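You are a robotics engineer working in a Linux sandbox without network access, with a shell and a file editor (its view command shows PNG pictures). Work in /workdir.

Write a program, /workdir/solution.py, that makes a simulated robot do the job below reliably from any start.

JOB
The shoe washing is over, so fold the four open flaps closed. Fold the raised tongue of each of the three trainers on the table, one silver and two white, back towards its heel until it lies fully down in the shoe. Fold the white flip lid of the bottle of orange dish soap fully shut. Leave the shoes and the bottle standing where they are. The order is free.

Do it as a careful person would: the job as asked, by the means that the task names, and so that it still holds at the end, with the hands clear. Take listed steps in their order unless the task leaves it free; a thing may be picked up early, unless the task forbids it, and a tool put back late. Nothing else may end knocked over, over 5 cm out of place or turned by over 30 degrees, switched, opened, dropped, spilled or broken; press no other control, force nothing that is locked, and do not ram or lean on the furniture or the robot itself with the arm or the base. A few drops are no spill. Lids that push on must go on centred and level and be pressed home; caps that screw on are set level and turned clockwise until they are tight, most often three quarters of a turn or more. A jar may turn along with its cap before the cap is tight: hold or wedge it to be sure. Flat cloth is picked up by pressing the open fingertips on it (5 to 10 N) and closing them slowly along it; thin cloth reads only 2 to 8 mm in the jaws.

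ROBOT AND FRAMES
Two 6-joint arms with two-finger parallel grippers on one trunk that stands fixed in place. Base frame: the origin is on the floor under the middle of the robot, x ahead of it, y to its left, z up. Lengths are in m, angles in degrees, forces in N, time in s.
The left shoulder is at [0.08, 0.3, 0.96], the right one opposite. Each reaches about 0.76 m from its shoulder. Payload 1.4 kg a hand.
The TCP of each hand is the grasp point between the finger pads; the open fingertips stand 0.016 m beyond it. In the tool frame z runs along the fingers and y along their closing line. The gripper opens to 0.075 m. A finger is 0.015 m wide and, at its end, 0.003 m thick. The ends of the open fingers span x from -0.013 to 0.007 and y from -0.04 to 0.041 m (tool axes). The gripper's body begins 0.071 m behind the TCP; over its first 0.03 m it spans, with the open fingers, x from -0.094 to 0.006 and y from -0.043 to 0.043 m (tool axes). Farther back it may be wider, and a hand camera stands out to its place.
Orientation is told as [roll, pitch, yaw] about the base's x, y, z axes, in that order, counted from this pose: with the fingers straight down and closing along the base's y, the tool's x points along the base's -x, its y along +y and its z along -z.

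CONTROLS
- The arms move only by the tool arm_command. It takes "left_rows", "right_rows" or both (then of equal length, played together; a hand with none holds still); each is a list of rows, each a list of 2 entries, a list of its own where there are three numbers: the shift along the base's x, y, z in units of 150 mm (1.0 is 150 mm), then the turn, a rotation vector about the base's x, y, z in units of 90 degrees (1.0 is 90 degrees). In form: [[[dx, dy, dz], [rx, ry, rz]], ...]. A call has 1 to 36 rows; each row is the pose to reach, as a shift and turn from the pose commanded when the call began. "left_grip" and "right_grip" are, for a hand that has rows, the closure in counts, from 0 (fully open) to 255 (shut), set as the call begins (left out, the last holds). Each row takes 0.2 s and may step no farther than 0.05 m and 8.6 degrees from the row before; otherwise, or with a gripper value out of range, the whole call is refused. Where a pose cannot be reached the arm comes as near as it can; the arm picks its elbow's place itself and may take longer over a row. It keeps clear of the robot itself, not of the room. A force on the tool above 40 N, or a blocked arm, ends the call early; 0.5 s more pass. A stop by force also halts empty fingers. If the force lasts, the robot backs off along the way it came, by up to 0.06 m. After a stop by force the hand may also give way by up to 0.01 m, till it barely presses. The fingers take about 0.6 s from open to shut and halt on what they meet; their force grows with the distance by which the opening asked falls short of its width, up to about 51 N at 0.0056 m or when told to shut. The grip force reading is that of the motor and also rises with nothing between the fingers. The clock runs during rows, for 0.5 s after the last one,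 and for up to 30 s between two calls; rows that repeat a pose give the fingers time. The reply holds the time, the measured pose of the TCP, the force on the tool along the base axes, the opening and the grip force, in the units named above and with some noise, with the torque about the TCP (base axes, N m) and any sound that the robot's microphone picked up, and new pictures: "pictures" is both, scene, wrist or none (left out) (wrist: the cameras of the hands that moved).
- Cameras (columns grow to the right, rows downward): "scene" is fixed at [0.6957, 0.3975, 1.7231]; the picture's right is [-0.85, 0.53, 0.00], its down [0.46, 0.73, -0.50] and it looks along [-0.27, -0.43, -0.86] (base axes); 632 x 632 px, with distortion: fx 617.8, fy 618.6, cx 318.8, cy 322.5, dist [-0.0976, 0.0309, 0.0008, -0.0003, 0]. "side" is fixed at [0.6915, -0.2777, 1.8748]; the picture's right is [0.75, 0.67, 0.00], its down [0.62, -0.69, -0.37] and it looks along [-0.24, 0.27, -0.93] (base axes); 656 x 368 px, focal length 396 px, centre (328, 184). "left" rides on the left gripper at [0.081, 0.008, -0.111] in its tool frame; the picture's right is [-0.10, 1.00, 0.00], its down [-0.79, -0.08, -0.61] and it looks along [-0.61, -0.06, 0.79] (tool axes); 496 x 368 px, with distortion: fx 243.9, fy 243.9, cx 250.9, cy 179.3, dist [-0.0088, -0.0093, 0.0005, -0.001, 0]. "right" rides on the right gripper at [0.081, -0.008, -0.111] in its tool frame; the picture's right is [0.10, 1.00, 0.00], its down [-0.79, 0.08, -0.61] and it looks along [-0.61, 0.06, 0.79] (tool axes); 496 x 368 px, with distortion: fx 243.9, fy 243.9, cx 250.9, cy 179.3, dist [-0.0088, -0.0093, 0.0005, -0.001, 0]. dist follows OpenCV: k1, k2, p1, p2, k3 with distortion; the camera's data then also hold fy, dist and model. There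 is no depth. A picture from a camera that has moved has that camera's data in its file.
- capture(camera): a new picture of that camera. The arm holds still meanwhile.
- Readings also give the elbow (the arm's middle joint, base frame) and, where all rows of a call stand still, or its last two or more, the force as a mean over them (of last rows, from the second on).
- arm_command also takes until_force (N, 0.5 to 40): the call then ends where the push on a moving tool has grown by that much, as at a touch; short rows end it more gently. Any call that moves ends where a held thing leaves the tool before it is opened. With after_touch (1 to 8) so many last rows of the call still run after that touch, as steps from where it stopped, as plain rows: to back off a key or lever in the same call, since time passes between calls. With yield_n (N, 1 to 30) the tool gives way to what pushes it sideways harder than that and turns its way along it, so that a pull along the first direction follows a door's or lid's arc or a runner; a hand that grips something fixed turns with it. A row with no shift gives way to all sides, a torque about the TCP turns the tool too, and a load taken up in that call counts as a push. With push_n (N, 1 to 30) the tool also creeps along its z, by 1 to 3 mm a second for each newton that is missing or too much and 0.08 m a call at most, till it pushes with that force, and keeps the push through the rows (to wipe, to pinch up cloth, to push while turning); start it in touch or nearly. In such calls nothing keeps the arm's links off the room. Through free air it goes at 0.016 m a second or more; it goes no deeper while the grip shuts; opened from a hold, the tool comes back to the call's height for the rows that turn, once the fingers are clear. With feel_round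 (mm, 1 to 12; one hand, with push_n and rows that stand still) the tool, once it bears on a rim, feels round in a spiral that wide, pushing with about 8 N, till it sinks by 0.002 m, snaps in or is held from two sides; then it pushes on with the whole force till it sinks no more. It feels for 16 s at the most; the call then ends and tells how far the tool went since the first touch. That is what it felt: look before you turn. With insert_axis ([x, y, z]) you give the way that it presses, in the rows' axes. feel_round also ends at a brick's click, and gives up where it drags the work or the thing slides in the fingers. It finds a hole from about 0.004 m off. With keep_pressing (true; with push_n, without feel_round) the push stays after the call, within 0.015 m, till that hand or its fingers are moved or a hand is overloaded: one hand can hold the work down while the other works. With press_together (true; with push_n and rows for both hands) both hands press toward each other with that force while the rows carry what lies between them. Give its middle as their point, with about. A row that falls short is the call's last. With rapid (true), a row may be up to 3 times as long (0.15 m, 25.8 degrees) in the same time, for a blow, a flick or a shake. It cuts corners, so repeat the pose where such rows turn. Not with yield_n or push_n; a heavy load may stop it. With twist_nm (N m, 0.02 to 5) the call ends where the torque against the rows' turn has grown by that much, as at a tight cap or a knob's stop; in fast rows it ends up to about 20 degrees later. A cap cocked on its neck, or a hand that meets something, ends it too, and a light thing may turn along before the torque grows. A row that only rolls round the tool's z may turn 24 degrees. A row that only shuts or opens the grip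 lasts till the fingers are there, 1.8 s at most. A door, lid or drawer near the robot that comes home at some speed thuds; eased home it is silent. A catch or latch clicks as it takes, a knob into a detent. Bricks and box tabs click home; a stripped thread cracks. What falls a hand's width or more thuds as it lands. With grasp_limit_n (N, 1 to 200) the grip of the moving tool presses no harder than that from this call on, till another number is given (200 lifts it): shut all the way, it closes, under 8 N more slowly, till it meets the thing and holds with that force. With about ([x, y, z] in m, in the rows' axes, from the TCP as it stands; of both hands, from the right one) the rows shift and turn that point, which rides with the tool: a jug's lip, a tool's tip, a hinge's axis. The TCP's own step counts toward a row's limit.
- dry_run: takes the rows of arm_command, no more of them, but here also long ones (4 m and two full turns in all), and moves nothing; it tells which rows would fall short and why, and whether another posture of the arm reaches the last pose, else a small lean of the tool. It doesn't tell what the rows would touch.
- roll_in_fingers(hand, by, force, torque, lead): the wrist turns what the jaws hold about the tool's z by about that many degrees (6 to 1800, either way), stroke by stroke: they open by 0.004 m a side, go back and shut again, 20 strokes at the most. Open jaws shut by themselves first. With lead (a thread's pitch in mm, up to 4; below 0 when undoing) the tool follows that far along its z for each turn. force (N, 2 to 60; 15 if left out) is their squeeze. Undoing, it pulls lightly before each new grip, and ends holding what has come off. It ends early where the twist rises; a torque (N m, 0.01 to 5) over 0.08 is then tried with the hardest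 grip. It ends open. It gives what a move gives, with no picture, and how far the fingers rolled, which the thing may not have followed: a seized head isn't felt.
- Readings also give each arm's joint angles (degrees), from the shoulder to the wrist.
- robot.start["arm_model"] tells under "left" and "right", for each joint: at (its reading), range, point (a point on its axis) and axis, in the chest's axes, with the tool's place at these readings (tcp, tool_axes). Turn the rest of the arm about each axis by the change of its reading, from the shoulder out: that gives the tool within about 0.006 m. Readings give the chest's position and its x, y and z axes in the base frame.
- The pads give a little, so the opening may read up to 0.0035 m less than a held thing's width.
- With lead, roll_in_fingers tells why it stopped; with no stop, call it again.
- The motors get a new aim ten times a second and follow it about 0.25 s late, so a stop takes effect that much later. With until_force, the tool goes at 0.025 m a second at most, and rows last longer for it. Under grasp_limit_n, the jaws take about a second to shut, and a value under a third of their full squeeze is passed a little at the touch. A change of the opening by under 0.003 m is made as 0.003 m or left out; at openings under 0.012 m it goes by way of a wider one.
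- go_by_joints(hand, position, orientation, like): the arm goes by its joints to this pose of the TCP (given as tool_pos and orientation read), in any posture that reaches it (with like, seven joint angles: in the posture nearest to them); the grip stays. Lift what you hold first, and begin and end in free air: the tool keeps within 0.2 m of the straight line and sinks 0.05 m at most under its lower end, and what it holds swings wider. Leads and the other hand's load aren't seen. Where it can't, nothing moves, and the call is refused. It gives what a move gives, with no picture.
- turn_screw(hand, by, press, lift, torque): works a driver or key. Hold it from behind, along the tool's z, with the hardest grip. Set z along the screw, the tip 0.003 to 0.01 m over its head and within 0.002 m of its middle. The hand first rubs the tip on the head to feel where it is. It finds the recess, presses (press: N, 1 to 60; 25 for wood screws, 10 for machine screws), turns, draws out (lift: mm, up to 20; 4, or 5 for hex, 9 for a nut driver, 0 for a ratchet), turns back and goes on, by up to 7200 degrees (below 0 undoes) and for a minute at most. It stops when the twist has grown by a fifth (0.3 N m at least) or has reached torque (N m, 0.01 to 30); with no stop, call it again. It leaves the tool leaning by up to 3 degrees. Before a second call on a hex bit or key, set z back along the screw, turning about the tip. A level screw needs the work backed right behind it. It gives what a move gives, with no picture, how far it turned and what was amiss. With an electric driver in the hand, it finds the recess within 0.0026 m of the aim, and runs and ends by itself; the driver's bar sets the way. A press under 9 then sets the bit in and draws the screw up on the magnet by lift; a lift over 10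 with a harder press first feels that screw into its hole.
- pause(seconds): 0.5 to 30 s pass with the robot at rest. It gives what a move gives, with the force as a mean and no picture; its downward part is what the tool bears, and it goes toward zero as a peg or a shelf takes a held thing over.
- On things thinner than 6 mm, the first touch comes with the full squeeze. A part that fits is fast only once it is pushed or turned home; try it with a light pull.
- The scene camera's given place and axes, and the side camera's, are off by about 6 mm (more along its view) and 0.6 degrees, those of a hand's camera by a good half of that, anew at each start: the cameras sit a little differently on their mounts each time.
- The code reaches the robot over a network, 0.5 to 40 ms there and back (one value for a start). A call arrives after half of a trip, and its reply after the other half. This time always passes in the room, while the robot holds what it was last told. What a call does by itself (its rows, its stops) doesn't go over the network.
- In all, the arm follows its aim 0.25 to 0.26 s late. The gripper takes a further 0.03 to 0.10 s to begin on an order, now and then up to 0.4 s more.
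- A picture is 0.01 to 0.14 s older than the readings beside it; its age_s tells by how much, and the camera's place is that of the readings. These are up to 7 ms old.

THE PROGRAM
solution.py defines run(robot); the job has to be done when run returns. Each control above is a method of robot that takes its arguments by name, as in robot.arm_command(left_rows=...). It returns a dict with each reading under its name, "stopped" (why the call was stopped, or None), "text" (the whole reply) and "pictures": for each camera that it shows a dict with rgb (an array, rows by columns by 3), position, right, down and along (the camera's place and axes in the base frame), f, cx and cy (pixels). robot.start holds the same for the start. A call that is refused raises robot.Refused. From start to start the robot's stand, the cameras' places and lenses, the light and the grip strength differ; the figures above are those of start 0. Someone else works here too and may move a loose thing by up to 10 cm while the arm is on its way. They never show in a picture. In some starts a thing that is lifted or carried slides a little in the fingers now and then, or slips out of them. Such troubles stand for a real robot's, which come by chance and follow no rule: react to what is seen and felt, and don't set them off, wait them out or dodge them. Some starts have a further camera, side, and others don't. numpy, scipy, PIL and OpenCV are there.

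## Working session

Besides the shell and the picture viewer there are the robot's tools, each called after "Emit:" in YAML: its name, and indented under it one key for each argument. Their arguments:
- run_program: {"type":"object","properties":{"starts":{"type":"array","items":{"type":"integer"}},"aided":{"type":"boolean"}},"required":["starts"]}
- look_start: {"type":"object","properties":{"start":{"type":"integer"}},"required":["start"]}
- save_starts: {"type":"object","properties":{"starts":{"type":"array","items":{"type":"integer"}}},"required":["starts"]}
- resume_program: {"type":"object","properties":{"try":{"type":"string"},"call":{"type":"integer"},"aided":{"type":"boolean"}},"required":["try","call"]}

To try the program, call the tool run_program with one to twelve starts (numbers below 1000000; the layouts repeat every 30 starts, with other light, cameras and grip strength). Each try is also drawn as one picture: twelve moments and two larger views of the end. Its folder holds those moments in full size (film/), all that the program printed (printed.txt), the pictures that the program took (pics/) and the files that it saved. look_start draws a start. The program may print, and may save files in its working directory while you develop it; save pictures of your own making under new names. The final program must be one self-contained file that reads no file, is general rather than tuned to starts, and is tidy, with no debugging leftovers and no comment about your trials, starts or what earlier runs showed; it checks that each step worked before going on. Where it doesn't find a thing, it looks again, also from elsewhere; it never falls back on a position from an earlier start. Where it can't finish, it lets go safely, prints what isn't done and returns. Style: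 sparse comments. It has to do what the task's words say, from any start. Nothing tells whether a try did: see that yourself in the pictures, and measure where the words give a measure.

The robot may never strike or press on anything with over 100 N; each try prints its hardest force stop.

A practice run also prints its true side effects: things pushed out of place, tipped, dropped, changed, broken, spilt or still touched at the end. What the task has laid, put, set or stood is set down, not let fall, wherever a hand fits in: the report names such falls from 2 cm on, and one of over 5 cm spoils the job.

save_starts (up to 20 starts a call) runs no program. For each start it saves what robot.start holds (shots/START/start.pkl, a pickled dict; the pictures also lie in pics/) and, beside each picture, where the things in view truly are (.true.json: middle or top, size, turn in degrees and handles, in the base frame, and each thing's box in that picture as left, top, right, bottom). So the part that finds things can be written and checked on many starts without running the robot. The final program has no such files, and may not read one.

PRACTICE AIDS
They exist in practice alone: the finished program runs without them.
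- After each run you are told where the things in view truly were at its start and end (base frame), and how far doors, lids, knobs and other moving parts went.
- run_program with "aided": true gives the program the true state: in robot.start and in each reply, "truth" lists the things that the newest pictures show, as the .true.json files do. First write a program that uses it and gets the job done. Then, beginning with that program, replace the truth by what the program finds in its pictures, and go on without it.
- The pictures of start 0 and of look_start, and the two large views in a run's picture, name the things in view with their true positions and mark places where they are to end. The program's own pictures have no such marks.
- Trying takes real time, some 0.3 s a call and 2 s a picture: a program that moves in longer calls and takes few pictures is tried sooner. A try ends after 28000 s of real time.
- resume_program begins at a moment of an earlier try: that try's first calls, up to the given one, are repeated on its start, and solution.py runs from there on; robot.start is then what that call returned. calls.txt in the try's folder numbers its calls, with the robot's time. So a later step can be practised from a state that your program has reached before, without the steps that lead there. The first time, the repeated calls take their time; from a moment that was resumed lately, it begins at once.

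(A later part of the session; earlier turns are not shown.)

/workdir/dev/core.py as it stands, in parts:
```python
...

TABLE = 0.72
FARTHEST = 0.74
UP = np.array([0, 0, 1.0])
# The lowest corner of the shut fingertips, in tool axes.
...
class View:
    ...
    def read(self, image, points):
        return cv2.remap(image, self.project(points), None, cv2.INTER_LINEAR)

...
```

Emit:
run_program:
  starts: [41,15,14,23,35]
  aided: true

```text
start 41: the program ran to its end; ended at 194 s after 114 calls; force stops 1, the hardest at 40 N; side effects: none; picture: runs/027_start41/film.png
truly, at the start (base frame, m): silver trainer tongue middle [0.472, -0.3, 0.831], turned to 100.1 degrees (shut 0.0, open 150.0); white left trainer tongue middle [0.504, -0.1, 0.832], turned to 70.0 degrees (shut 0.0, open 150.0); white right trainer tongue middle [0.504, 0.1, 0.832], turned to 70.0 degrees (shut 0.0, open 150.0); dish soap flip lid middle [0.55, 0.302, 0.987], turned to 88.0 degrees (shut 0.0, open 150.0); dish soap bottle middle [0.55, 0.28, 0.843], turned 90.0 degrees; white right trainer middle [0.572, 0.099, 0.774], turned -180.0 degrees; green brush pot middle [0.7, 0.418, 0.763], turned 90.0 degrees; silver trainer middle [0.572, -0.301, 0.775], turned -180.0 degrees; red brush pot middle [0.682, 0.518, 0.763], turned 90.0 degrees
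truly, at the end (base frame, m): silver trainer tongue middle [0.572, -0.3, 0.81], turned to -0.0 degrees (shut 0.0, open 150.0); white left trainer tongue middle [0.562, -0.1, 0.805], turned to -0.0 degrees (shut 0.0, open 150.0); white right trainer tongue middle [0.567, 0.099, 0.805], turned to -0.0 degrees (shut 0.0, open 150.0); dish soap flip lid middle [0.55, 0.28, 0.973], turned to -0.0 degrees (shut 0.0, open 150.0); dish soap bottle middle [0.55, 0.28, 0.843], turned 90.0 degrees; silver trainer middle [0.572, -0.301, 0.775], turned 180.0 degrees
truly, parts that move: silver trainer tongue turns from 0 (shut) to 150 (open) degrees: 100.1 at the start, -0 to 100.1 on the way, -0 at the end; white left trainer tongue turns from 0 (shut) to 150 (open) degrees: 70 at the start, -0 to 70 on the way, -0 at the end; white right trainer tongue turns from 0 (shut) to 150 (open) degrees: 70 at the start, -0 to 70 on the way, -0 at the end; dish soap flip lid turns from 0 (shut) to 150 (open) degrees: 88 at the start, -0 to 88 on the way, -0 at the end
All four flaps are shut.
t194 cpu56 [] ['20']

start 15: the program ran to its end; ended at 203 s after 118 calls; force stops 0; side effects: none; picture: runs/027_start15/film.png
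truly, at the start (base frame, m): silver trainer tongue middle [0.522, -0.3, 0.831], turned to 100.1 degrees (shut 0.0, open 150.0); white left trainer tongue middle [0.554, -0.1, 0.832], turned to 70.0 degrees (shut 0.0, open 150.0); white right trainer tongue middle [0.554, 0.1, 0.832], turned to 70.0 degrees (shut 0.0, open 150.0); dish soap flip lid middle [0.6, 0.302, 0.987], turned to 88.0 degrees (shut 0.0, open 150.0); dish soap bottle middle [0.6, 0.28, 0.843], turned 90.0 degrees; white right trainer middle [0.622, 0.099, 0.774], turned -180.0 degrees; green brush pot middle [0.75, 0.418, 0.763], turned 90.0 degrees; silver trainer middle [0.622, -0.301, 0.775], turned -180.0 degrees; red brush pot middle [0.732, 0.518, 0.763], turned 90.0 degrees
truly, at the end (base frame, m): silver trainer tongue middle [0.622, -0.301, 0.81], turned to -0.0 degrees (shut 0.0, open 150.0); white left trainer tongue middle [0.612, -0.1, 0.805], turned to -0.0 degrees (shut 0.0, open 150.0); white right trainer tongue middle [0.613, 0.099, 0.805], turned to -0.0 degrees (shut 0.0, open 150.0); dish soap flip lid middle [0.6, 0.28, 0.973], turned to -0.0 degrees (shut 0.0, open 150.0); dish soap bottle middle [0.6, 0.28, 0.843], turned 90.0 degrees
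truly, parts that move: silver trainer tongue turns from 0 (shut) to 150 (open) degrees: 100.1 at the start, -0 to 100.1 on the way, -0 at the end; white left trainer tongue turns from 0 (shut) to 150 (open) degrees: 70 at the start, -0 to 70 on the way, -0 at the end; white right trainer tongue turns from 0 (shut) to 150 (open) degrees: 70 at the start, -0 to 70 on the way, -0 at the end; dish soap flip lid turns from 0 (shut) to 150 (open) degrees: 88 at the start, -0 to 88 on the way, -0 at the end
All four flaps are shut.
t203 cpu55 [] ['25']

start 14: the program ran to its end; ended at 182 s after 98 calls; force stops 0; side effects: none; picture: runs/027_start14/film.png
truly, at the start (base frame, m): silver trainer tongue middle [0.472, -0.3, 0.831], turned to 100.1 degrees (shut 0.0, open 150.0); white left trainer tongue middle [0.504, -0.1, 0.832], turned to 70.0 degrees (shut 0.0, open 150.0); white right trainer tongue middle [0.504, 0.1, 0.832], turned to 70.0 degrees (shut 0.0, open 150.0); dish soap flip lid middle [0.55, 0.302, 0.987], turned to 88.0 degrees (shut 0.0, open 150.0); dish soap bottle middle [0.55, 0.28, 0.843], turned 90.0 degrees; white right trainer middle [0.572, 0.099, 0.774], turned -180.0 degrees; green brush pot middle [0.7, 0.418, 0.763], turned 90.0 degrees; silver trainer middle [0.572, -0.301, 0.775], turned -180.0 degrees; red brush pot middle [0.682, 0.518, 0.763], turned 90.0 degrees
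truly, at the end (base frame, m): silver trainer tongue middle [0.572, -0.301, 0.81], turned to -0.0 degrees (shut 0.0, open 150.0); white left trainer tongue middle [0.563, -0.1, 0.805], turned to -0.0 degrees (shut 0.0, open 150.0); white right trainer tongue middle [0.568, 0.099, 0.805], turned to -0.0 degrees (shut 0.0, open 150.0); dish soap flip lid middle [0.55, 0.28, 0.973], turned to -0.0 degrees (shut 0.0, open 150.0); dish soap bottle middle [0.55, 0.28, 0.843], turned 90.0 degrees
truly, parts that move: silver trainer tongue turns from 0 (shut) to 150 (open) degrees: 100.1 at the start, -0 to 100.1 on the way, -0 at the end; white left trainer tongue turns from 0 (shut) to 150 (open) degrees: 70 at the start, -0 to 70 on the way, -0 at the end; white right trainer tongue turns from 0 (shut) to 150 (open) degrees: 70 at the start, -0 to 70 on the way, -0 at the end; dish soap flip lid turns from 0 (shut) to 150 (open) degrees: 88 at the start, -0 to 88 on the way, -0 at the end
All four flaps are shut.
t182 cpu56 [] ['14']

start 23: the program ran to its end; ended at 224 s after 129 calls; force stops 0; side effects: none; picture: runs/027_start23/film.png
truly, at the start (base frame, m): silver trainer tongue middle [0.422, -0.3, 0.831], turned to 100.1 degrees (shut 0.0, open 150.0); white left trainer tongue middle [0.454, -0.1, 0.832], turned to 70.0 degrees (shut 0.0, open 150.0); white right trainer tongue middle [0.454, 0.1, 0.832], turned to 70.0 degrees (shut 0.0, open 150.0); dish soap flip lid middle [0.5, 0.302, 0.987], turned to 88.0 degrees (shut 0.0, open 150.0); silver trainer middle [0.522, -0.301, 0.775], turned -180.0 degrees; dish soap bottle middle [0.5, 0.28, 0.843], turned 90.0 degrees; white left trainer middle [0.522, -0.099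, 0.774], turned 180.0 degrees; white right trainer middle [0.522, 0.099, 0.774], turned -180.0 degrees; green brush pot middle [0.65, 0.418, 0.763], turned 90.0 degrees; red brush pot middle [0.632, 0.518, 0.763], turned 90.0 degrees
truly, at the end (base frame, m): silver trainer tongue middle [0.522, -0.3, 0.81], turned to -0.0 degrees (shut 0.0, open 150.0); white left trainer tongue middle [0.512, -0.1, 0.805], turned to -0.0 degrees (shut 0.0, open 150.0); white right trainer tongue middle [0.514, 0.099, 0.805], turned to -0.0 degrees (shut 0.0, open 150.0); dish soap flip lid middle [0.5, 0.28, 0.973], turned to -0.0 degrees (shut 0.0, open 150.0); dish soap bottle middle [0.5, 0.28, 0.843], turned 90.0 degrees; silver trainer middle [0.522, -0.301, 0.775], turned 180.0 degrees; red brush pot middle [0.632, 0.518, 0.763], turned 90.0 degrees; green brush pot middle [0.65, 0.418, 0.763], turned 90.0 degrees
truly, parts that move: silver trainer tongue turns from 0 (shut) to 150 (open) degrees: 100.1 at the start, -0 to 100.1 on the way, -0 at the end; white left trainer tongue turns from 0 (shut) to 150 (open) degrees: 70 at the start, -0 to 70 on the way, -0 at the end; white right trainer tongue turns from 0 (shut) to 150 (open) degrees: 70 at the start, -0 to 70 on the way, -0 at the end; dish soap flip lid turns from 0 (shut) to 150 (open) degrees: 88 at the start, -0 to 88 on the way, -0 at the end
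All four flaps are shut.
t224 cpu67 [] ['25']

start 35: the program ran to its end; ended at 242 s after 146 calls; force stops 0; side effects: none; picture: runs/027_start35/film.png
truly, at the start (base frame, m): silver trainer tongue middle [0.472, -0.3, 0.831], turned to 100.1 degrees (shut 0.0, open 150.0); white left trainer tongue middle [0.504, -0.1, 0.832], turned to 70.0 degrees (shut 0.0, open 150.0); white right trainer tongue middle [0.504, 0.1, 0.832], turned to 70.0 degrees (shut 0.0, open 150.0); dish soap flip lid middle [0.55, 0.302, 0.987], turned to 88.0 degrees (shut 0.0, open 150.0); dish soap bottle middle [0.55, 0.28, 0.843], turned 90.0 degrees; white right trainer middle [0.572, 0.099, 0.774], turned -180.0 degrees; green brush pot middle [0.7, 0.418, 0.763], turned 90.0 degrees; silver trainer middle [0.572, -0.301, 0.775], turned -180.0 degrees; red brush pot middle [0.682, 0.518, 0.763], turned 90.0 degrees
truly, at the end (base frame, m): silver trainer tongue middle [0.573, -0.301, 0.81], turned to -0.0 degrees (shut 0.0, open 150.0); white left trainer tongue middle [0.562, -0.1, 0.805], turned to -0.0 degrees (shut 0.0, open 150.0); white right trainer tongue middle [0.563, 0.099, 0.805], turned to -0.0 degrees (shut 0.0, open 150.0); dish soap flip lid middle [0.55, 0.28, 0.973], turned to -0.0 degrees (shut 0.0, open 150.0); dish soap bottle middle [0.55, 0.28, 0.843], turned 90.0 degrees; silver trainer middle [0.572, -0.301, 0.775], turned -180.0 degrees
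truly, parts that move: silver trainer tongue turns from 0 (shut) to 150 (open) degrees: 100.1 at the start, -0 to 100.1 on the way, -0 at the end; white left trainer tongue turns from 0 (shut) to 150 (open) degrees: 70 at the start, -0 to 70 on the way, -0 at the end; white right trainer tongue turns from 0 (shut) to 150 (open) degrees: 70 at the start, -0 to 70 on the way, -0 at the end; dish soap flip lid turns from 0 (shut) to 150 (open) degrees: 88 at the start, -0 to 88 on the way, -0 at the end
All four flaps are shut.
t242 cpu57 [] ['33']
```

```bash
cd /workdir; cp dev/core.py solution.py; for r in runs/026*; do echo == $r; grep -E "^(sight|SETB|MOVED|spot 0)" $r/log.txt | cut -c1-200; done
```

```text
== runs/026*grep: runs/026*/log.txt: No such file or directory
```

```bash
cd /workdir; for r in runs/027*; do echo == $r; grep -E "^(sight|SETB|MOVED|spot 0)" $r/log.txt | cut -c1-170; done; grep -E "press|lower|REPLY" runs/027_start35/log.txt | cut -c1-150 | tail -18
```

```text
== runs/027_start14
spot 0 [511 -312 779 0.7 0.0 0.0 91.0 1.21] 1.04 [511 -110 776 0.2 0.0 0.0 70.3 1.00] 0.94 [512 89 777 0.8 0.0 0.0 69.3 1.01] 0.87 [670 495 778 -68.8 0.0 0.0 -0.4 1.20] 0
sight 3 r [520 -301 778 -0.4 1.7 1.6 100.1 1.21] d [8 12 -2 -1.1 1.7 1.6 9.0 -0.00] v0.75 true 100.1 t22 
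sight 4 r [518 -303 779 0.5 1.8 1.3 1.8 1.21] d [-2 -2 2 0.9 0.1 -0.3 1.8 0.00] v0.74 true -0.0 t44 
sight 8 r [520 -101 780 -0.2 2.8 2.6 75.1 0.99] d [9 8 4 -0.4 2.8 2.6 4.9 -0.01] v0.76 true 70.0 t59 
sight 9 r [517 -99 782 -1.3 3.1 2.7 4.2 0.99] d [-3 3 2 -1.1 0.3 0.1 4.2 0.00] v0.73 true -0.0 t81 
sight 13 l [528 105 768 2.8 2.5 1.6 58.1 0.99] d [16 16 -9 1.8 2.5 1.6 -10.9 -0.02] v0.67 true 70.0 t98 
sight 14 l [528 102 771 4.7 2.3 1.7 4.4 0.99] d [0 -3 4 2.0 -0.2 0.0 4.4 0.00] v0.70 true -0.0 t119 
sight 19 l [546 283 963 274.0 -0.6 2.2 86.2 1.00] d [-1 11 -4 -4.3 -0.6 2.2 6.2 0.00] v0.82 true 88.0 t138 gap 0.02
sight 20 l [548 281 964 273.2 -0.6 2.2 85.5 1.00] d [2 -2 1 -0.7 0.1 -0.0 -0.7 0.00] v0.67 true 88.0 t145 gap 0.02
sight 21 l [549 279 965 272.9 -0.3 2.5 86.8 1.00] d [1 -2 1 -0.3 0.3 0.4 1.3 0.00] v0.41 true 88.0 t148 gap 0.02
sight 22 l [547 280 965 272.9 -0.1 2.7 5.8 1.00] d [-1 0 0 0.0 0.2 0.1 -0.2 0.00] v0.42 true 6.1 t162 gap 0.46
sight 23 l [548 282 964 272.8 -0.1 2.7 2.9 1.00] d [0 3 -1 -0.1 -0.0 -0.0 0.9 0.00] v0.34 true -0.0 t176 gap 0.02
== runs/027_start15
spot 0 [558 -289 780 -0.0 0.0 0.0 101.2 1.20] 1.03 [557 -87 780 -0.0 0.0 0.0 70.4 1.01] 0.85 [558 122 778 -0.8 0.0 0.0 72.8 0.99] 0.78 [303 -480 777 62.7 0.0 0.0 66.7 1.0
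sight 3 r [567 -301 778 0.4 -2.3 0.7 99.8 1.20] d [9 -14 -1 0.8 -2.3 0.7 -2.1 0.00] v0.80 true 100.1 t21 
sight 4 r [567 -301 779 0.1 -1.9 0.5 0.8 1.20] d [0 0 1 -0.3 0.4 -0.2 0.8 0.00] v0.78 true -0.0 t44 
sight 8 r [569 -100 788 -2.2 0.1 2.4 76.0 1.00] d [12 -9 8 -2.7 0.1 2.4 5.8 -0.01] v0.72 true 70.0 t59 
sight 9 r [567 -97 789 -1.9 0.1 2.4 5.1 1.00] d [-2 3 1 0.4 -0.0 -0.0 5.1 0.00] v0.76 true -0.0 t82 
sight 13 l [569 96 783 -0.2 -2.7 1.8 74.8 1.00] d [11 -23 4 0.5 -2.7 1.8 2.5 0.01] v0.67 true 70.0 t98 
sight 14 l [568 93 785 -1.0 -2.7 1.7 1.7 1.00] d [-2 -3 2 -0.8 -0.0 -0.1 1.7 0.00] v0.74 true -0.0 t119 
sight 19 l [595 283 972 272.5 -0.0 -1.4 87.1 1.00] d [1 -27 3 3.5 -0.0 -1.4 7.1 0.00] v0.84 true 88.0 t138 gap 0.01
sight 20 l [596 282 973 272.4 -0.6 -1.3 86.2 1.00] d [1 -1 1 -0.1 -0.6 0.1 -0.9 0.00] v0.70 true 88.0 t145 gap 0.01
sight 21 l [597 282 974 271.7 -0.5 -1.6 86.7 1.00] d [0 -0 1 -0.7 0.1 -0.4 0.5 0.00] v0.54 true 88.0 t148 gap 0.02
sight 22 l [596 280 973 271.8 -0.7 -1.2 5.8 1.00] d [-1 -2 -1 0.1 -0.2 0.4 -0.2 0.00] v0.42 true 6.1 t160 gap 0.43
sight 23 l [596 282 974 271.9 -0.8 -1.7 2.4 1.00] d [0 3 0 0.1 -0.0 -0.5 0.4 0.00] v0.53 true -0.0 t198 gap 0.02
== runs/027_start23
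spot 0 [465 -287 777 1.1 0.0 0.0 101.7 1.00] 0.72 [463 107 775 -1.9 0.0 0.0 70.9 0.99] 0.67 [464 -85 776 -3.5 0.0 0.0 70.6 0.99] 0.67
sight 4 r [467 -301 772 3.2 -1.1 1.0 87.3 1.00] d [1 -14 -6 1.9 -1.1 1.0 -15.8 -0.00] v0.53 true 100.1 t22 
sight 5 r [466 -302 771 3.5 -1.1 0.8 10.4 1.00] d [-1 -1 -0 0.2 0.0 -0.1 10.4 0.00] v0.71 true -0.0 t48 
sight 10 l [463 88 784 -0.1 -4.7 0.1 71.4 1.00] d [0 -19 9 2.3 -4.7 0.1 0.7 0.00] v0.58 true 70.0 t62 
sight 11 l [463 85 786 -0.8 -4.8 -0.0 2.1 1.00] d [-1 -3 2 -0.7 -0.1 -0.2 2.1 0.00] v0.65 true -0.0 t86 
sight 16 r [474 -101 781 -3.0 -0.3 2.8 74.8 1.00] d [11 -15 6 0.1 -0.3 2.8 4.5 0.01] v0.60 true 70.0 t101 
sight 17 r [472 -99 782 -2.5 -0.7 2.8 4.3 1.00] d [-2 2 1 0.4 -0.4 -0.0 4.3 0.00] v0.67 true -0.0 t126 
sight 23 l [500 284 977 -89.0 -1.0 -4.0 84.3 1.00] d [1 0 11 0.9 -1.0 -4.0 4.3 0.00] v0.83 true 88.0 t156 gap 0.02
sight 24 l [500 281 979 -88.4 -1.4 -3.8 85.6 1.00] d [0 -3 2 0.6 -0.4 0.1 1.3 0.00] v0.79 true 88.0 t162 gap 0.02
sight 25 l [500 281 979 -87.8 -1.2 -4.2 86.7 1.00] d [-1 -1 1 0.6 0.2 -0.3 1.0 0.00] v0.59 true 88.0 t165 gap 0.03
sight 26 l [497 277 980 -88.1 -1.8 -4.1 6.1 1.00] d [-3 -4 1 -0.3 -0.6 0.1 0.1 0.00] v0.43 true 6.1 t178 gap 0.44
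sight 27 l [497 279 980 -88.3 -1.9 -4.3 2.8 1.00] d [-0 2 -0 -0.2 -0.1 -0.3 0.8 0.00] v0.50 true -0.0 t220 gap 0.02
== runs/027_start35
spot 0 [498 -294 778 0.6 0.0 0.0 92.5 1.22] 0.93 [498 -92 777 -0.2 0.0 0.0 72.1 0.99] 0.92 [497 107 777 -0.1 0.0 0.0 70.0 1.00] 0.82 [644 513 775 -64.6 0.0 0.0 -1.7 1.00]
sight 3 r [517 -302 784 -0.3 0.2 -1.6 98.8 1.20] d [18 -8 5 -1.0 0.2 -1.6 6.6 -0.02] v0.78 true 100.1 t21 
sight 4 r [516 -303 785 0.4 0.6 -1.8 0.3 1.20] d [-1 -1 1 0.8 0.4 -0.2 0.3 0.00] v0.72 true -0.0 t45 
sight 8 r [512 -93 788 -1.5 3.0 0.5 75.5 1.00] d [15 -2 11 -1.3 3.0 0.5 3.2 0.01] v0.72 true 70.0 t60 
sight 9 r [512 -90 789 -2.0 3.0 0.6 4.1 1.00] d [-0 3 0 -0.5 -0.0 0.1 4.1 0.00] v0.68 true -0.0 t84 
sight 14 l [516 94 772 -1.0 -0.1 2.0 72.1 1.00] d [19 -12 -6 -0.9 -0.1 2.0 2.2 -0.00] v0.49 true 70.0 t99 
sight 15 l [517 90 772 -1.1 -0.0 2.1 4.3 1.00] d [2 -4 1 -0.1 0.1 0.1 4.3 0.00] v0.56 true -0.0 t124 
sight 20 l [538 274 970 272.2 -1.1 -0.4 85.1 1.00] d [6 -15 3 -5.4 -1.1 -0.4 5.1 0.00] v0.79 true 88.0 t144 gap 0.05
sight 21 l [543 278 969 271.0 -1.1 -0.2 85.4 1.00] d [5 4 -0 -1.2 0.1 0.2 0.3 0.00] v0.72 true 88.0 t151 gap 0.02
sight 22 l [544 284 970 270.1 -0.9 -0.2 86.3 1.00] d [1 5 0 -0.9 0.1 -0.0 0.9 0.00] v0.48 true 88.0 t154 gap 0.04
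sight 23 l [546 280 969 269.7 -0.8 0.2 6.0 1.00] d [2 -3 -0 -0.4 0.1 0.4 -0.0 0.00] v0.42 true 6.1 t167 gap 0.57
sight 24 l [546 282 969 269.2 -0.9 -0.3 3.0 1.00] d [-0 2 -0 -0.4 -0.1 -0.4 1.0 0.00] v0.45 true -0.0 t237 gap 0.03
== runs/027_start41
spot 0 [506 96 776 -0.3 0.0 0.0 70.5 1.00] 1.18 [504 -104 777 -0.9 0.0 0.0 70.1 1.01] 1.14 [504 -307 779 0.3 0.0 0.0 101.3 1.20] 1.05 [663 513 776 -71.9 0.0 0.0 99.7 1.00
sight 3 l [526 112 757 0.3 -2.0 5.3 73.3 1.01] d [20 16 -20 0.5 -2.0 5.3 2.7 0.00] v0.74 true 70.0 t23 
sight 4 l [526 108 760 0.7 -1.9 5.2 1.7 1.01] d [0 -4 3 0.5 0.1 -0.1 1.7 0.00] v0.73 true -0.0 t43 
sight 8 r [509 -84 794 1.2 1.9 0.8 75.2 1.00] d [5 20 18 2.0 1.9 0.8 4.8 -0.01] v0.77 true 70.0 t60 
sight 9 r [507 -80 795 1.5 1.9 0.8 4.9 1.00] d [-2 3 1 0.3 -0.0 -0.1 4.9 0.00] v0.77 true -0.0 t83 
sight 13 r [515 -296 792 1.9 -2.4 -2.7 100.6 1.20] d [11 11 13 1.7 -2.4 -2.7 -0.6 -0.00] v0.77 true 100.1 t98 
sight 14 r [515 -296 794 2.7 -2.3 -2.9 -0.0 1.20] d [0 -0 2 0.9 0.1 -0.2 -0.0 0.00] v0.76 true -0.0 t121 
sight 19 l [546 279 962 -85.2 -5.5 2.7 87.7 1.00] d [2 2 -7 2.7 -5.5 2.7 7.7 0.00] v0.85 true 88.0 t139 gap 0.02
sight 20 l [547 280 960 -86.0 -5.4 2.8 86.4 1.00] d [1 1 -1 -0.8 0.1 0.1 -1.3 0.00] v0.61 true 88.0 t146 gap 0.02
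sight 21 l [549 281 960 -86.6 -5.3 3.4 86.5 1.00] d [2 1 -0 -0.6 0.1 0.5 0.1 0.00] v0.39 true 88.0 t149 gap 0.01
sight 22 l [547 281 960 -86.9 -4.8 3.9 5.3 1.00] d [-2 -0 0 -0.3 0.5 0.6 -0.7 0.00] v0.39 true 6.1 t163 gap 0.55
sight 23 l [547 283 960 -86.8 -4.9 3.4 2.6 1.00] d [0 2 -0 0.1 -0.1 -0.5 0.6 0.00] v0.38 true -0.0 t189 gap 0.04
  REPLY None thud []
  lower: nose-point [2.2, 1.1, -0.4] lag [5.1, 2.4, 21.1] z/lag 23/4 17/4 11/3 7/3 3/4 1/7 0/12 0/17 -0/21
  press 8 lean 51.7 50.0 51.3 crept [0.2, -0.1, 1.1] False
  REPLY None thud []
  lower: nose-point [3.3, -1.5, 6.9] lag [4.3, -3.3, 17.4] z/lag 24/4 18/4 12/3 9/4 7/8 7/12 7/17
  press 8 lean 51.5 50.0 51.4 crept [0.6, 0.2, 0.7] False
  lower: nose-point [1.5, 0.5, -0.3] lag [4.0, -0.0, 4.7] z/lag 9/-4 7/-3 3/-4 1/-3 -0/-1 0/2 -0/5
  lower: nose-point [2.0, -0.1, -0.5] lag [8.9, -0.8, 15.5] z/lag 12/7 5/3 3/4 0/4 0/7 0/10 -0/13 -0/16
  press 14 lean 39.1 36.0 39.7 crept [2.3, 1.0, 1.0] False
  lower: nose-point [3.3, 0.1, 0.4] lag [8.5, -0.4, 11.5] z/lag 11/4 4/0 1/-0 1/3 0/6 0/9 0/12
  press 20 lean 38.4 36.0 38.9 crept [2.2, -0.7, 0.3] False
  lower: nose-point [2.5, 0.1, 0.3] lag [5.9, -0.8, 7.6] z/lag 11/-0 8/1 4/-1 1/-0 1/2 0/5 0/8
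  press 25 lean 37.6 36.0 37.8 crept [0.6, -1.0, 0.2] False
  lower: nose-point [1.1, -0.1, 0.7] lag [3.4, -1.1, 5.2] z/lag 8/-2 7/-1 4/-1 1/-1 1/2 1/5
  press 29 lean 36.8 36.0 36.9 crept [-0.1, 0.9, 0.0] False
  lower: nose-point [1.9, -0.1, 0.2] lag [5.9, -1.0, 8.7] z/lag 11/1 8/2 4/-0 2/2 1/3 1/6 0/9
  REPLY None click []
  press 33 lean 37.8 36.0 37.5 crept [-1.2, -0.9, -2.2] True
```

```bash
cd /workdir/dev; python3 - <<'E'
s=open('core.py').read()
s=s.replace('''TABLE = 0.72
FARTHEST = 0.74
''','''# The table's height, and the x beyond which nothing on it can be worked on.
TABLE, FARTHEST = 0.72, 0.74
''')
open('core.py','w').write(s)
E
awk 'length>120{print FILENAME": "FNR": "length}' core.py; python3 -c "import ast;ast.parse(open('core.py').read())"; cp core.py ../solution.py; cp core.py core_v3.py; sed -n '/^class Job/,$p' ../solution.py
```

```text
class Job:
    def __init__(self, robot):
        self.robot = robot
        self.arms = [Arm(robot, "left"), Arm(robot, "right")]
        self.lid_heading = np.zeros(3)

    def fixed_views(self):
        names = [name for name in ("scene", "side") if name in self.robot.start["pictures"]]
        return [View(self.robot.capture(camera=name)["pictures"][name]) for name in names]

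    def viewpoints(self, near):
        """The fixed cameras' views, then the hands' from above the table's near edge."""
        yield self.fixed_views(), ROUGH
        for y in [0.2, -0.2, 0.4, -0.4, 0.05] if near is None else [near[Y] + 0.08, near[Y] - 0.08]:
            arm = self.arms[int(y < 0)]
            try:
                arm.move([gateway(y)], leaning(15))
                views = [arm.view()]
            except (Setback, self.robot.Refused):
                views = []
            arm.park()
            yield views, FIRST

    def spot(self, model, views, spread, count, near, others):
        """The poses and ratings of what the views show of the model, the best first."""
        found = [fit_any_flap(model, view, guess, spread, 2) for view in views
                 for guess in search(model, view, count + 1, near)]
        least = LIKELY if spread is ROUGH else CERTAIN
        return [(pose, value) for pose, value in sorted(found, key=lambda sighting: -sighting[1])
                if value > least and not any(model.overlap(pose, other)[0] for other in others)]

    def find(self, model, count=1, near=None, others=()):
        """The poses of up to so many things, looking from further places while some are missing."""
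        sightings, poses = [], []
        for views, spread in self.viewpoints(near):
            sightings += self.spot(model, views, spread, count, near, others)
            # A trainer is harder to mistake while its tongue is up.
            bonus = 0.2 if model is SHOE and near is None else 0
            poses = []
            for pose, _ in sorted(sightings, key=lambda sighting: -sighting[1] - bonus * (sighting[0][FLAP] > 30)):
                if not any(model.overlap(pose, kept)[0] for kept in poses):
                    poses.append(np.r_[pose[:ROLL], 0, 0, pose[FLAP:]])
            if len(poses) >= count:
                break
        return poses[:count]

    def approach(self, model, pose, others, lookout, farthest, leans):
        """Brings a hand to the lookout in a posture that reaches all the work, then checks the thing's place."""
        arms = sorted(self.arms, key=lambda arm: -arm.side * pose[Y])
        choices = ((arm, leaning(lean, yaw * arm.side)) for arm in arms for yaw in (0, -25, 25) for lean in leans)
        for arm, turn in choices:
            if arm.reaches([gateway(lookout[Y]), lookout, farthest], turn):
                break
        else:
            raise Setback("it is out of reach")
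        arm.move([gateway(lookout[Y]), lookout], turn)
        seen = np.array([found[:2] for found, _ in self.spot(model, self.fixed_views(), ROUGH, 1, pose, others)])
        if len(seen):
            if np.linalg.norm(seen[0] - pose[:2]) > 0.035:
                raise Setback("it was moved")
            pose[:2] = seen[np.linalg.norm(seen - seen[0], axis=1) < 0.035].mean(0)
        return arm

    def sight(self, arm, model, guess, spread, fitter=fit, least=0.2, others=None):
        """The thing's pose in the hand's camera. Given the other things, a poor fit leads to a search round about."""
        view = arm.view()
        pose, value = fitter(model, view, guess, spread, 6)
        if np.linalg.norm((pose - guess)[:3]) > 3 * spread[X]:
            value = 0
        if value < CERTAIN and others is not None:
            pose, value = [*self.spot(model, [view], spread, 1, guess, others), (pose, value)][0]
        if value < least:
            raise Setback("the hand's camera didn't show it where expected")
        return pose, view

    def fold_tongue(self, pose, others, aside):
        def at(along, up):
            return pose[:3] + along * heading(pose) + up * UP

        cramped = max(0.0, gateway(0)[X] + 0.005 - at(-0.16, 0)[X])
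        lookout = at(-0.16 + cramped, 0.08 + cramped) + (0, aside, 0)
        arm = self.approach(SHOE, pose, others, lookout, at(0.095, 0.07), (50, 60, 70, 78))
        pose, _ = self.sight(arm, SHOE, pose, FIRST, fit_any_flap, 0.4, others)
        lookout = arm.aimed_nose()
        arc = [at(0.085 * np.cos(a), 0.085 * np.sin(a)) for a in np.radians([125, 105, 85, 70])]
        arm.steer([at(-0.11, 0.07), *arc, at(0.064, 0.07)])
        arm.lower(at(0.066, 0.047), 0.03, 0.005)
        arm.press(8, pose[ROLL:FLAP])
        arm.move([arm.aimed_nose() + 0.04 * UP, at(-0.02, 0.11), lookout], step=0.02)
        pose[FLAP] = 0
        pose, _ = self.sight(arm, SHOE, pose, AGAIN, fit_any_flap, 0.35)
        pose[ROLL:FLAP] = 0
        from_above = [seen[FLAP] for seen, _ in self.spot(SHOE, self.fixed_views(), ROUGH, 1, pose, others)]
        if pose[FLAP] > 12 or min(from_above, default=0) > 30:
            raise Setback("the tongue still stands up")

    def shut_lid(self, pose, others, aside):
        def at(along, up, back=0.0, outward=0.0):
            return pose[:3] + along * heading(pose) + (-back, outward * np.sign(pose[Y]), up)

        # Once the lid is folded over, the pictures no longer tell which side its hinge is on.
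        if heading(pose) @ self.lid_heading < 0:
            pose[YAW] += 180
        leans = 36, 39, 43, 50, 58, 66
        arm = self.approach(BOTTLE, pose, others, at(0, 0.11, 0.15, 0.07 + aside), at(0, 0.035, -0.015), leans)
        pose[FLAP:] = 80, 1
        pose, _ = self.sight(arm, BOTTLE, pose, FIRST * [1, 1, 1, 2, 1, 1, 1, 0], fit_any_flap, 0.3, others)
        arm.steer([at(0, 0.06, 0.05, 0.05)], 0.02)
        pose, _ = self.sight(arm, BOTTLE, pose, AGAIN, fit_any_flap)
        arm.clicked = False
        raised = pose[FLAP] > 12
        if raised:
            self.lid_heading = heading(pose)
            arm.steer([at(-0.054, 0.06), at(-0.054, 0.036)], 0.02)
            pose, _ = self.sight(arm, BOTTLE, pose, AGAIN)
            arm.settle(at(-0.054, 0.024))
            arm.steer([at(-0.009, 0.024), at(0.001, 0.02)], 0.004)
            arm.lower(at(0.001, 0.01), 0.01, 0.003)
            arm.lift(0.03)
            pose[FLAP] = 6
        arm.steer([at(0.011, 0.038)])
        pose, view = self.sight(arm, BOTTLE, pose, AGAIN, fit_any_flap)
        if pose[FLAP] > 15:
            raise Setback("the lid didn't fold over")
        if raised or lid_gap(view, pose) > 0.1:
            self.snap(arm, at(0.011, 0.011), pose[ROLL:FLAP])
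        arm.steer([at(0, 0.04, 0.01)], 0.02)
        pose[FLAP] = 2
        pose, view = self.sight(arm, BOTTLE, pose, AGAIN, least=0.15)
        if pose[FLAP] > 12 or lid_gap(view, pose) > 0.2:
            raise Setback("the lid hasn't snapped home")

    def snap(self, arm, point, tilt):
        """Sets the fingertip on the point and presses, harder each time, till a catch clicks."""
        turn = arm.aim[1]
        for force in 14, 20, 25, 29, 33, 36:
            arm.settle(point + 0.011 * UP)
            arm.lower(point, 0.01, 0.003)
            if not arm.clicked:
                arm.press(force, tilt)
            if arm.nose()[Z] < point[Z] - 0.007 and not arm.clicked:
                raise Setback("the fingertip slipped off the lid")
            arm.lift(0.022, turn)
            if arm.clicked:
                return

    def close(self, model, pose, others):
        """Shuts one flap, each try from another lookout. Gives the thing's last pose and what is amiss, if anything."""
        amiss = None
        for aside in 0, 0.04, -0.04, 0.02, -0.02:
            seen = self.find(model, near=pose, others=others) or self.find(model, others=others)
            if not seen:
                return pose, "it can't be found any more"
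            pose, amiss = seen[0], None
            try:
                (self.fold_tongue if model is SHOE else self.shut_lid)(pose.copy(), others, aside)
            except (Setback, self.robot.Refused) as setback:
                amiss = str(setback)
            self.park()
            if amiss is None:
                break
        return pose, amiss

    def park(self):
        for arm in self.arms:
            if np.linalg.norm(arm.nose() - arm.berth) > 0.04:
                arm.park()

    def do(self):
        """Shuts all the flaps. Gives what is left undone."""
        self.park()
        left_over = []
        for model, name, count in (SHOE, "trainer's tongue", 3), (BOTTLE, "bottle's lid", 1):
            poses = self.find(model, count)
            left_over += [f"a {name}: not found"] * (count - len(poses))
            for k in range(len(poses)):
                poses[k], amiss = self.close(model, poses[k], poses[:k] + poses[k + 1:])
                if amiss:
                    left_over.append(f"the {name} at y = {poses[k][Y]:.2f}: {amiss}")
        return left_over


def run(robot):
    left_over = Job(robot).do()
    print("Not done: " + "; ".join(left_over) if left_over else "All four flaps are shut.")
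```

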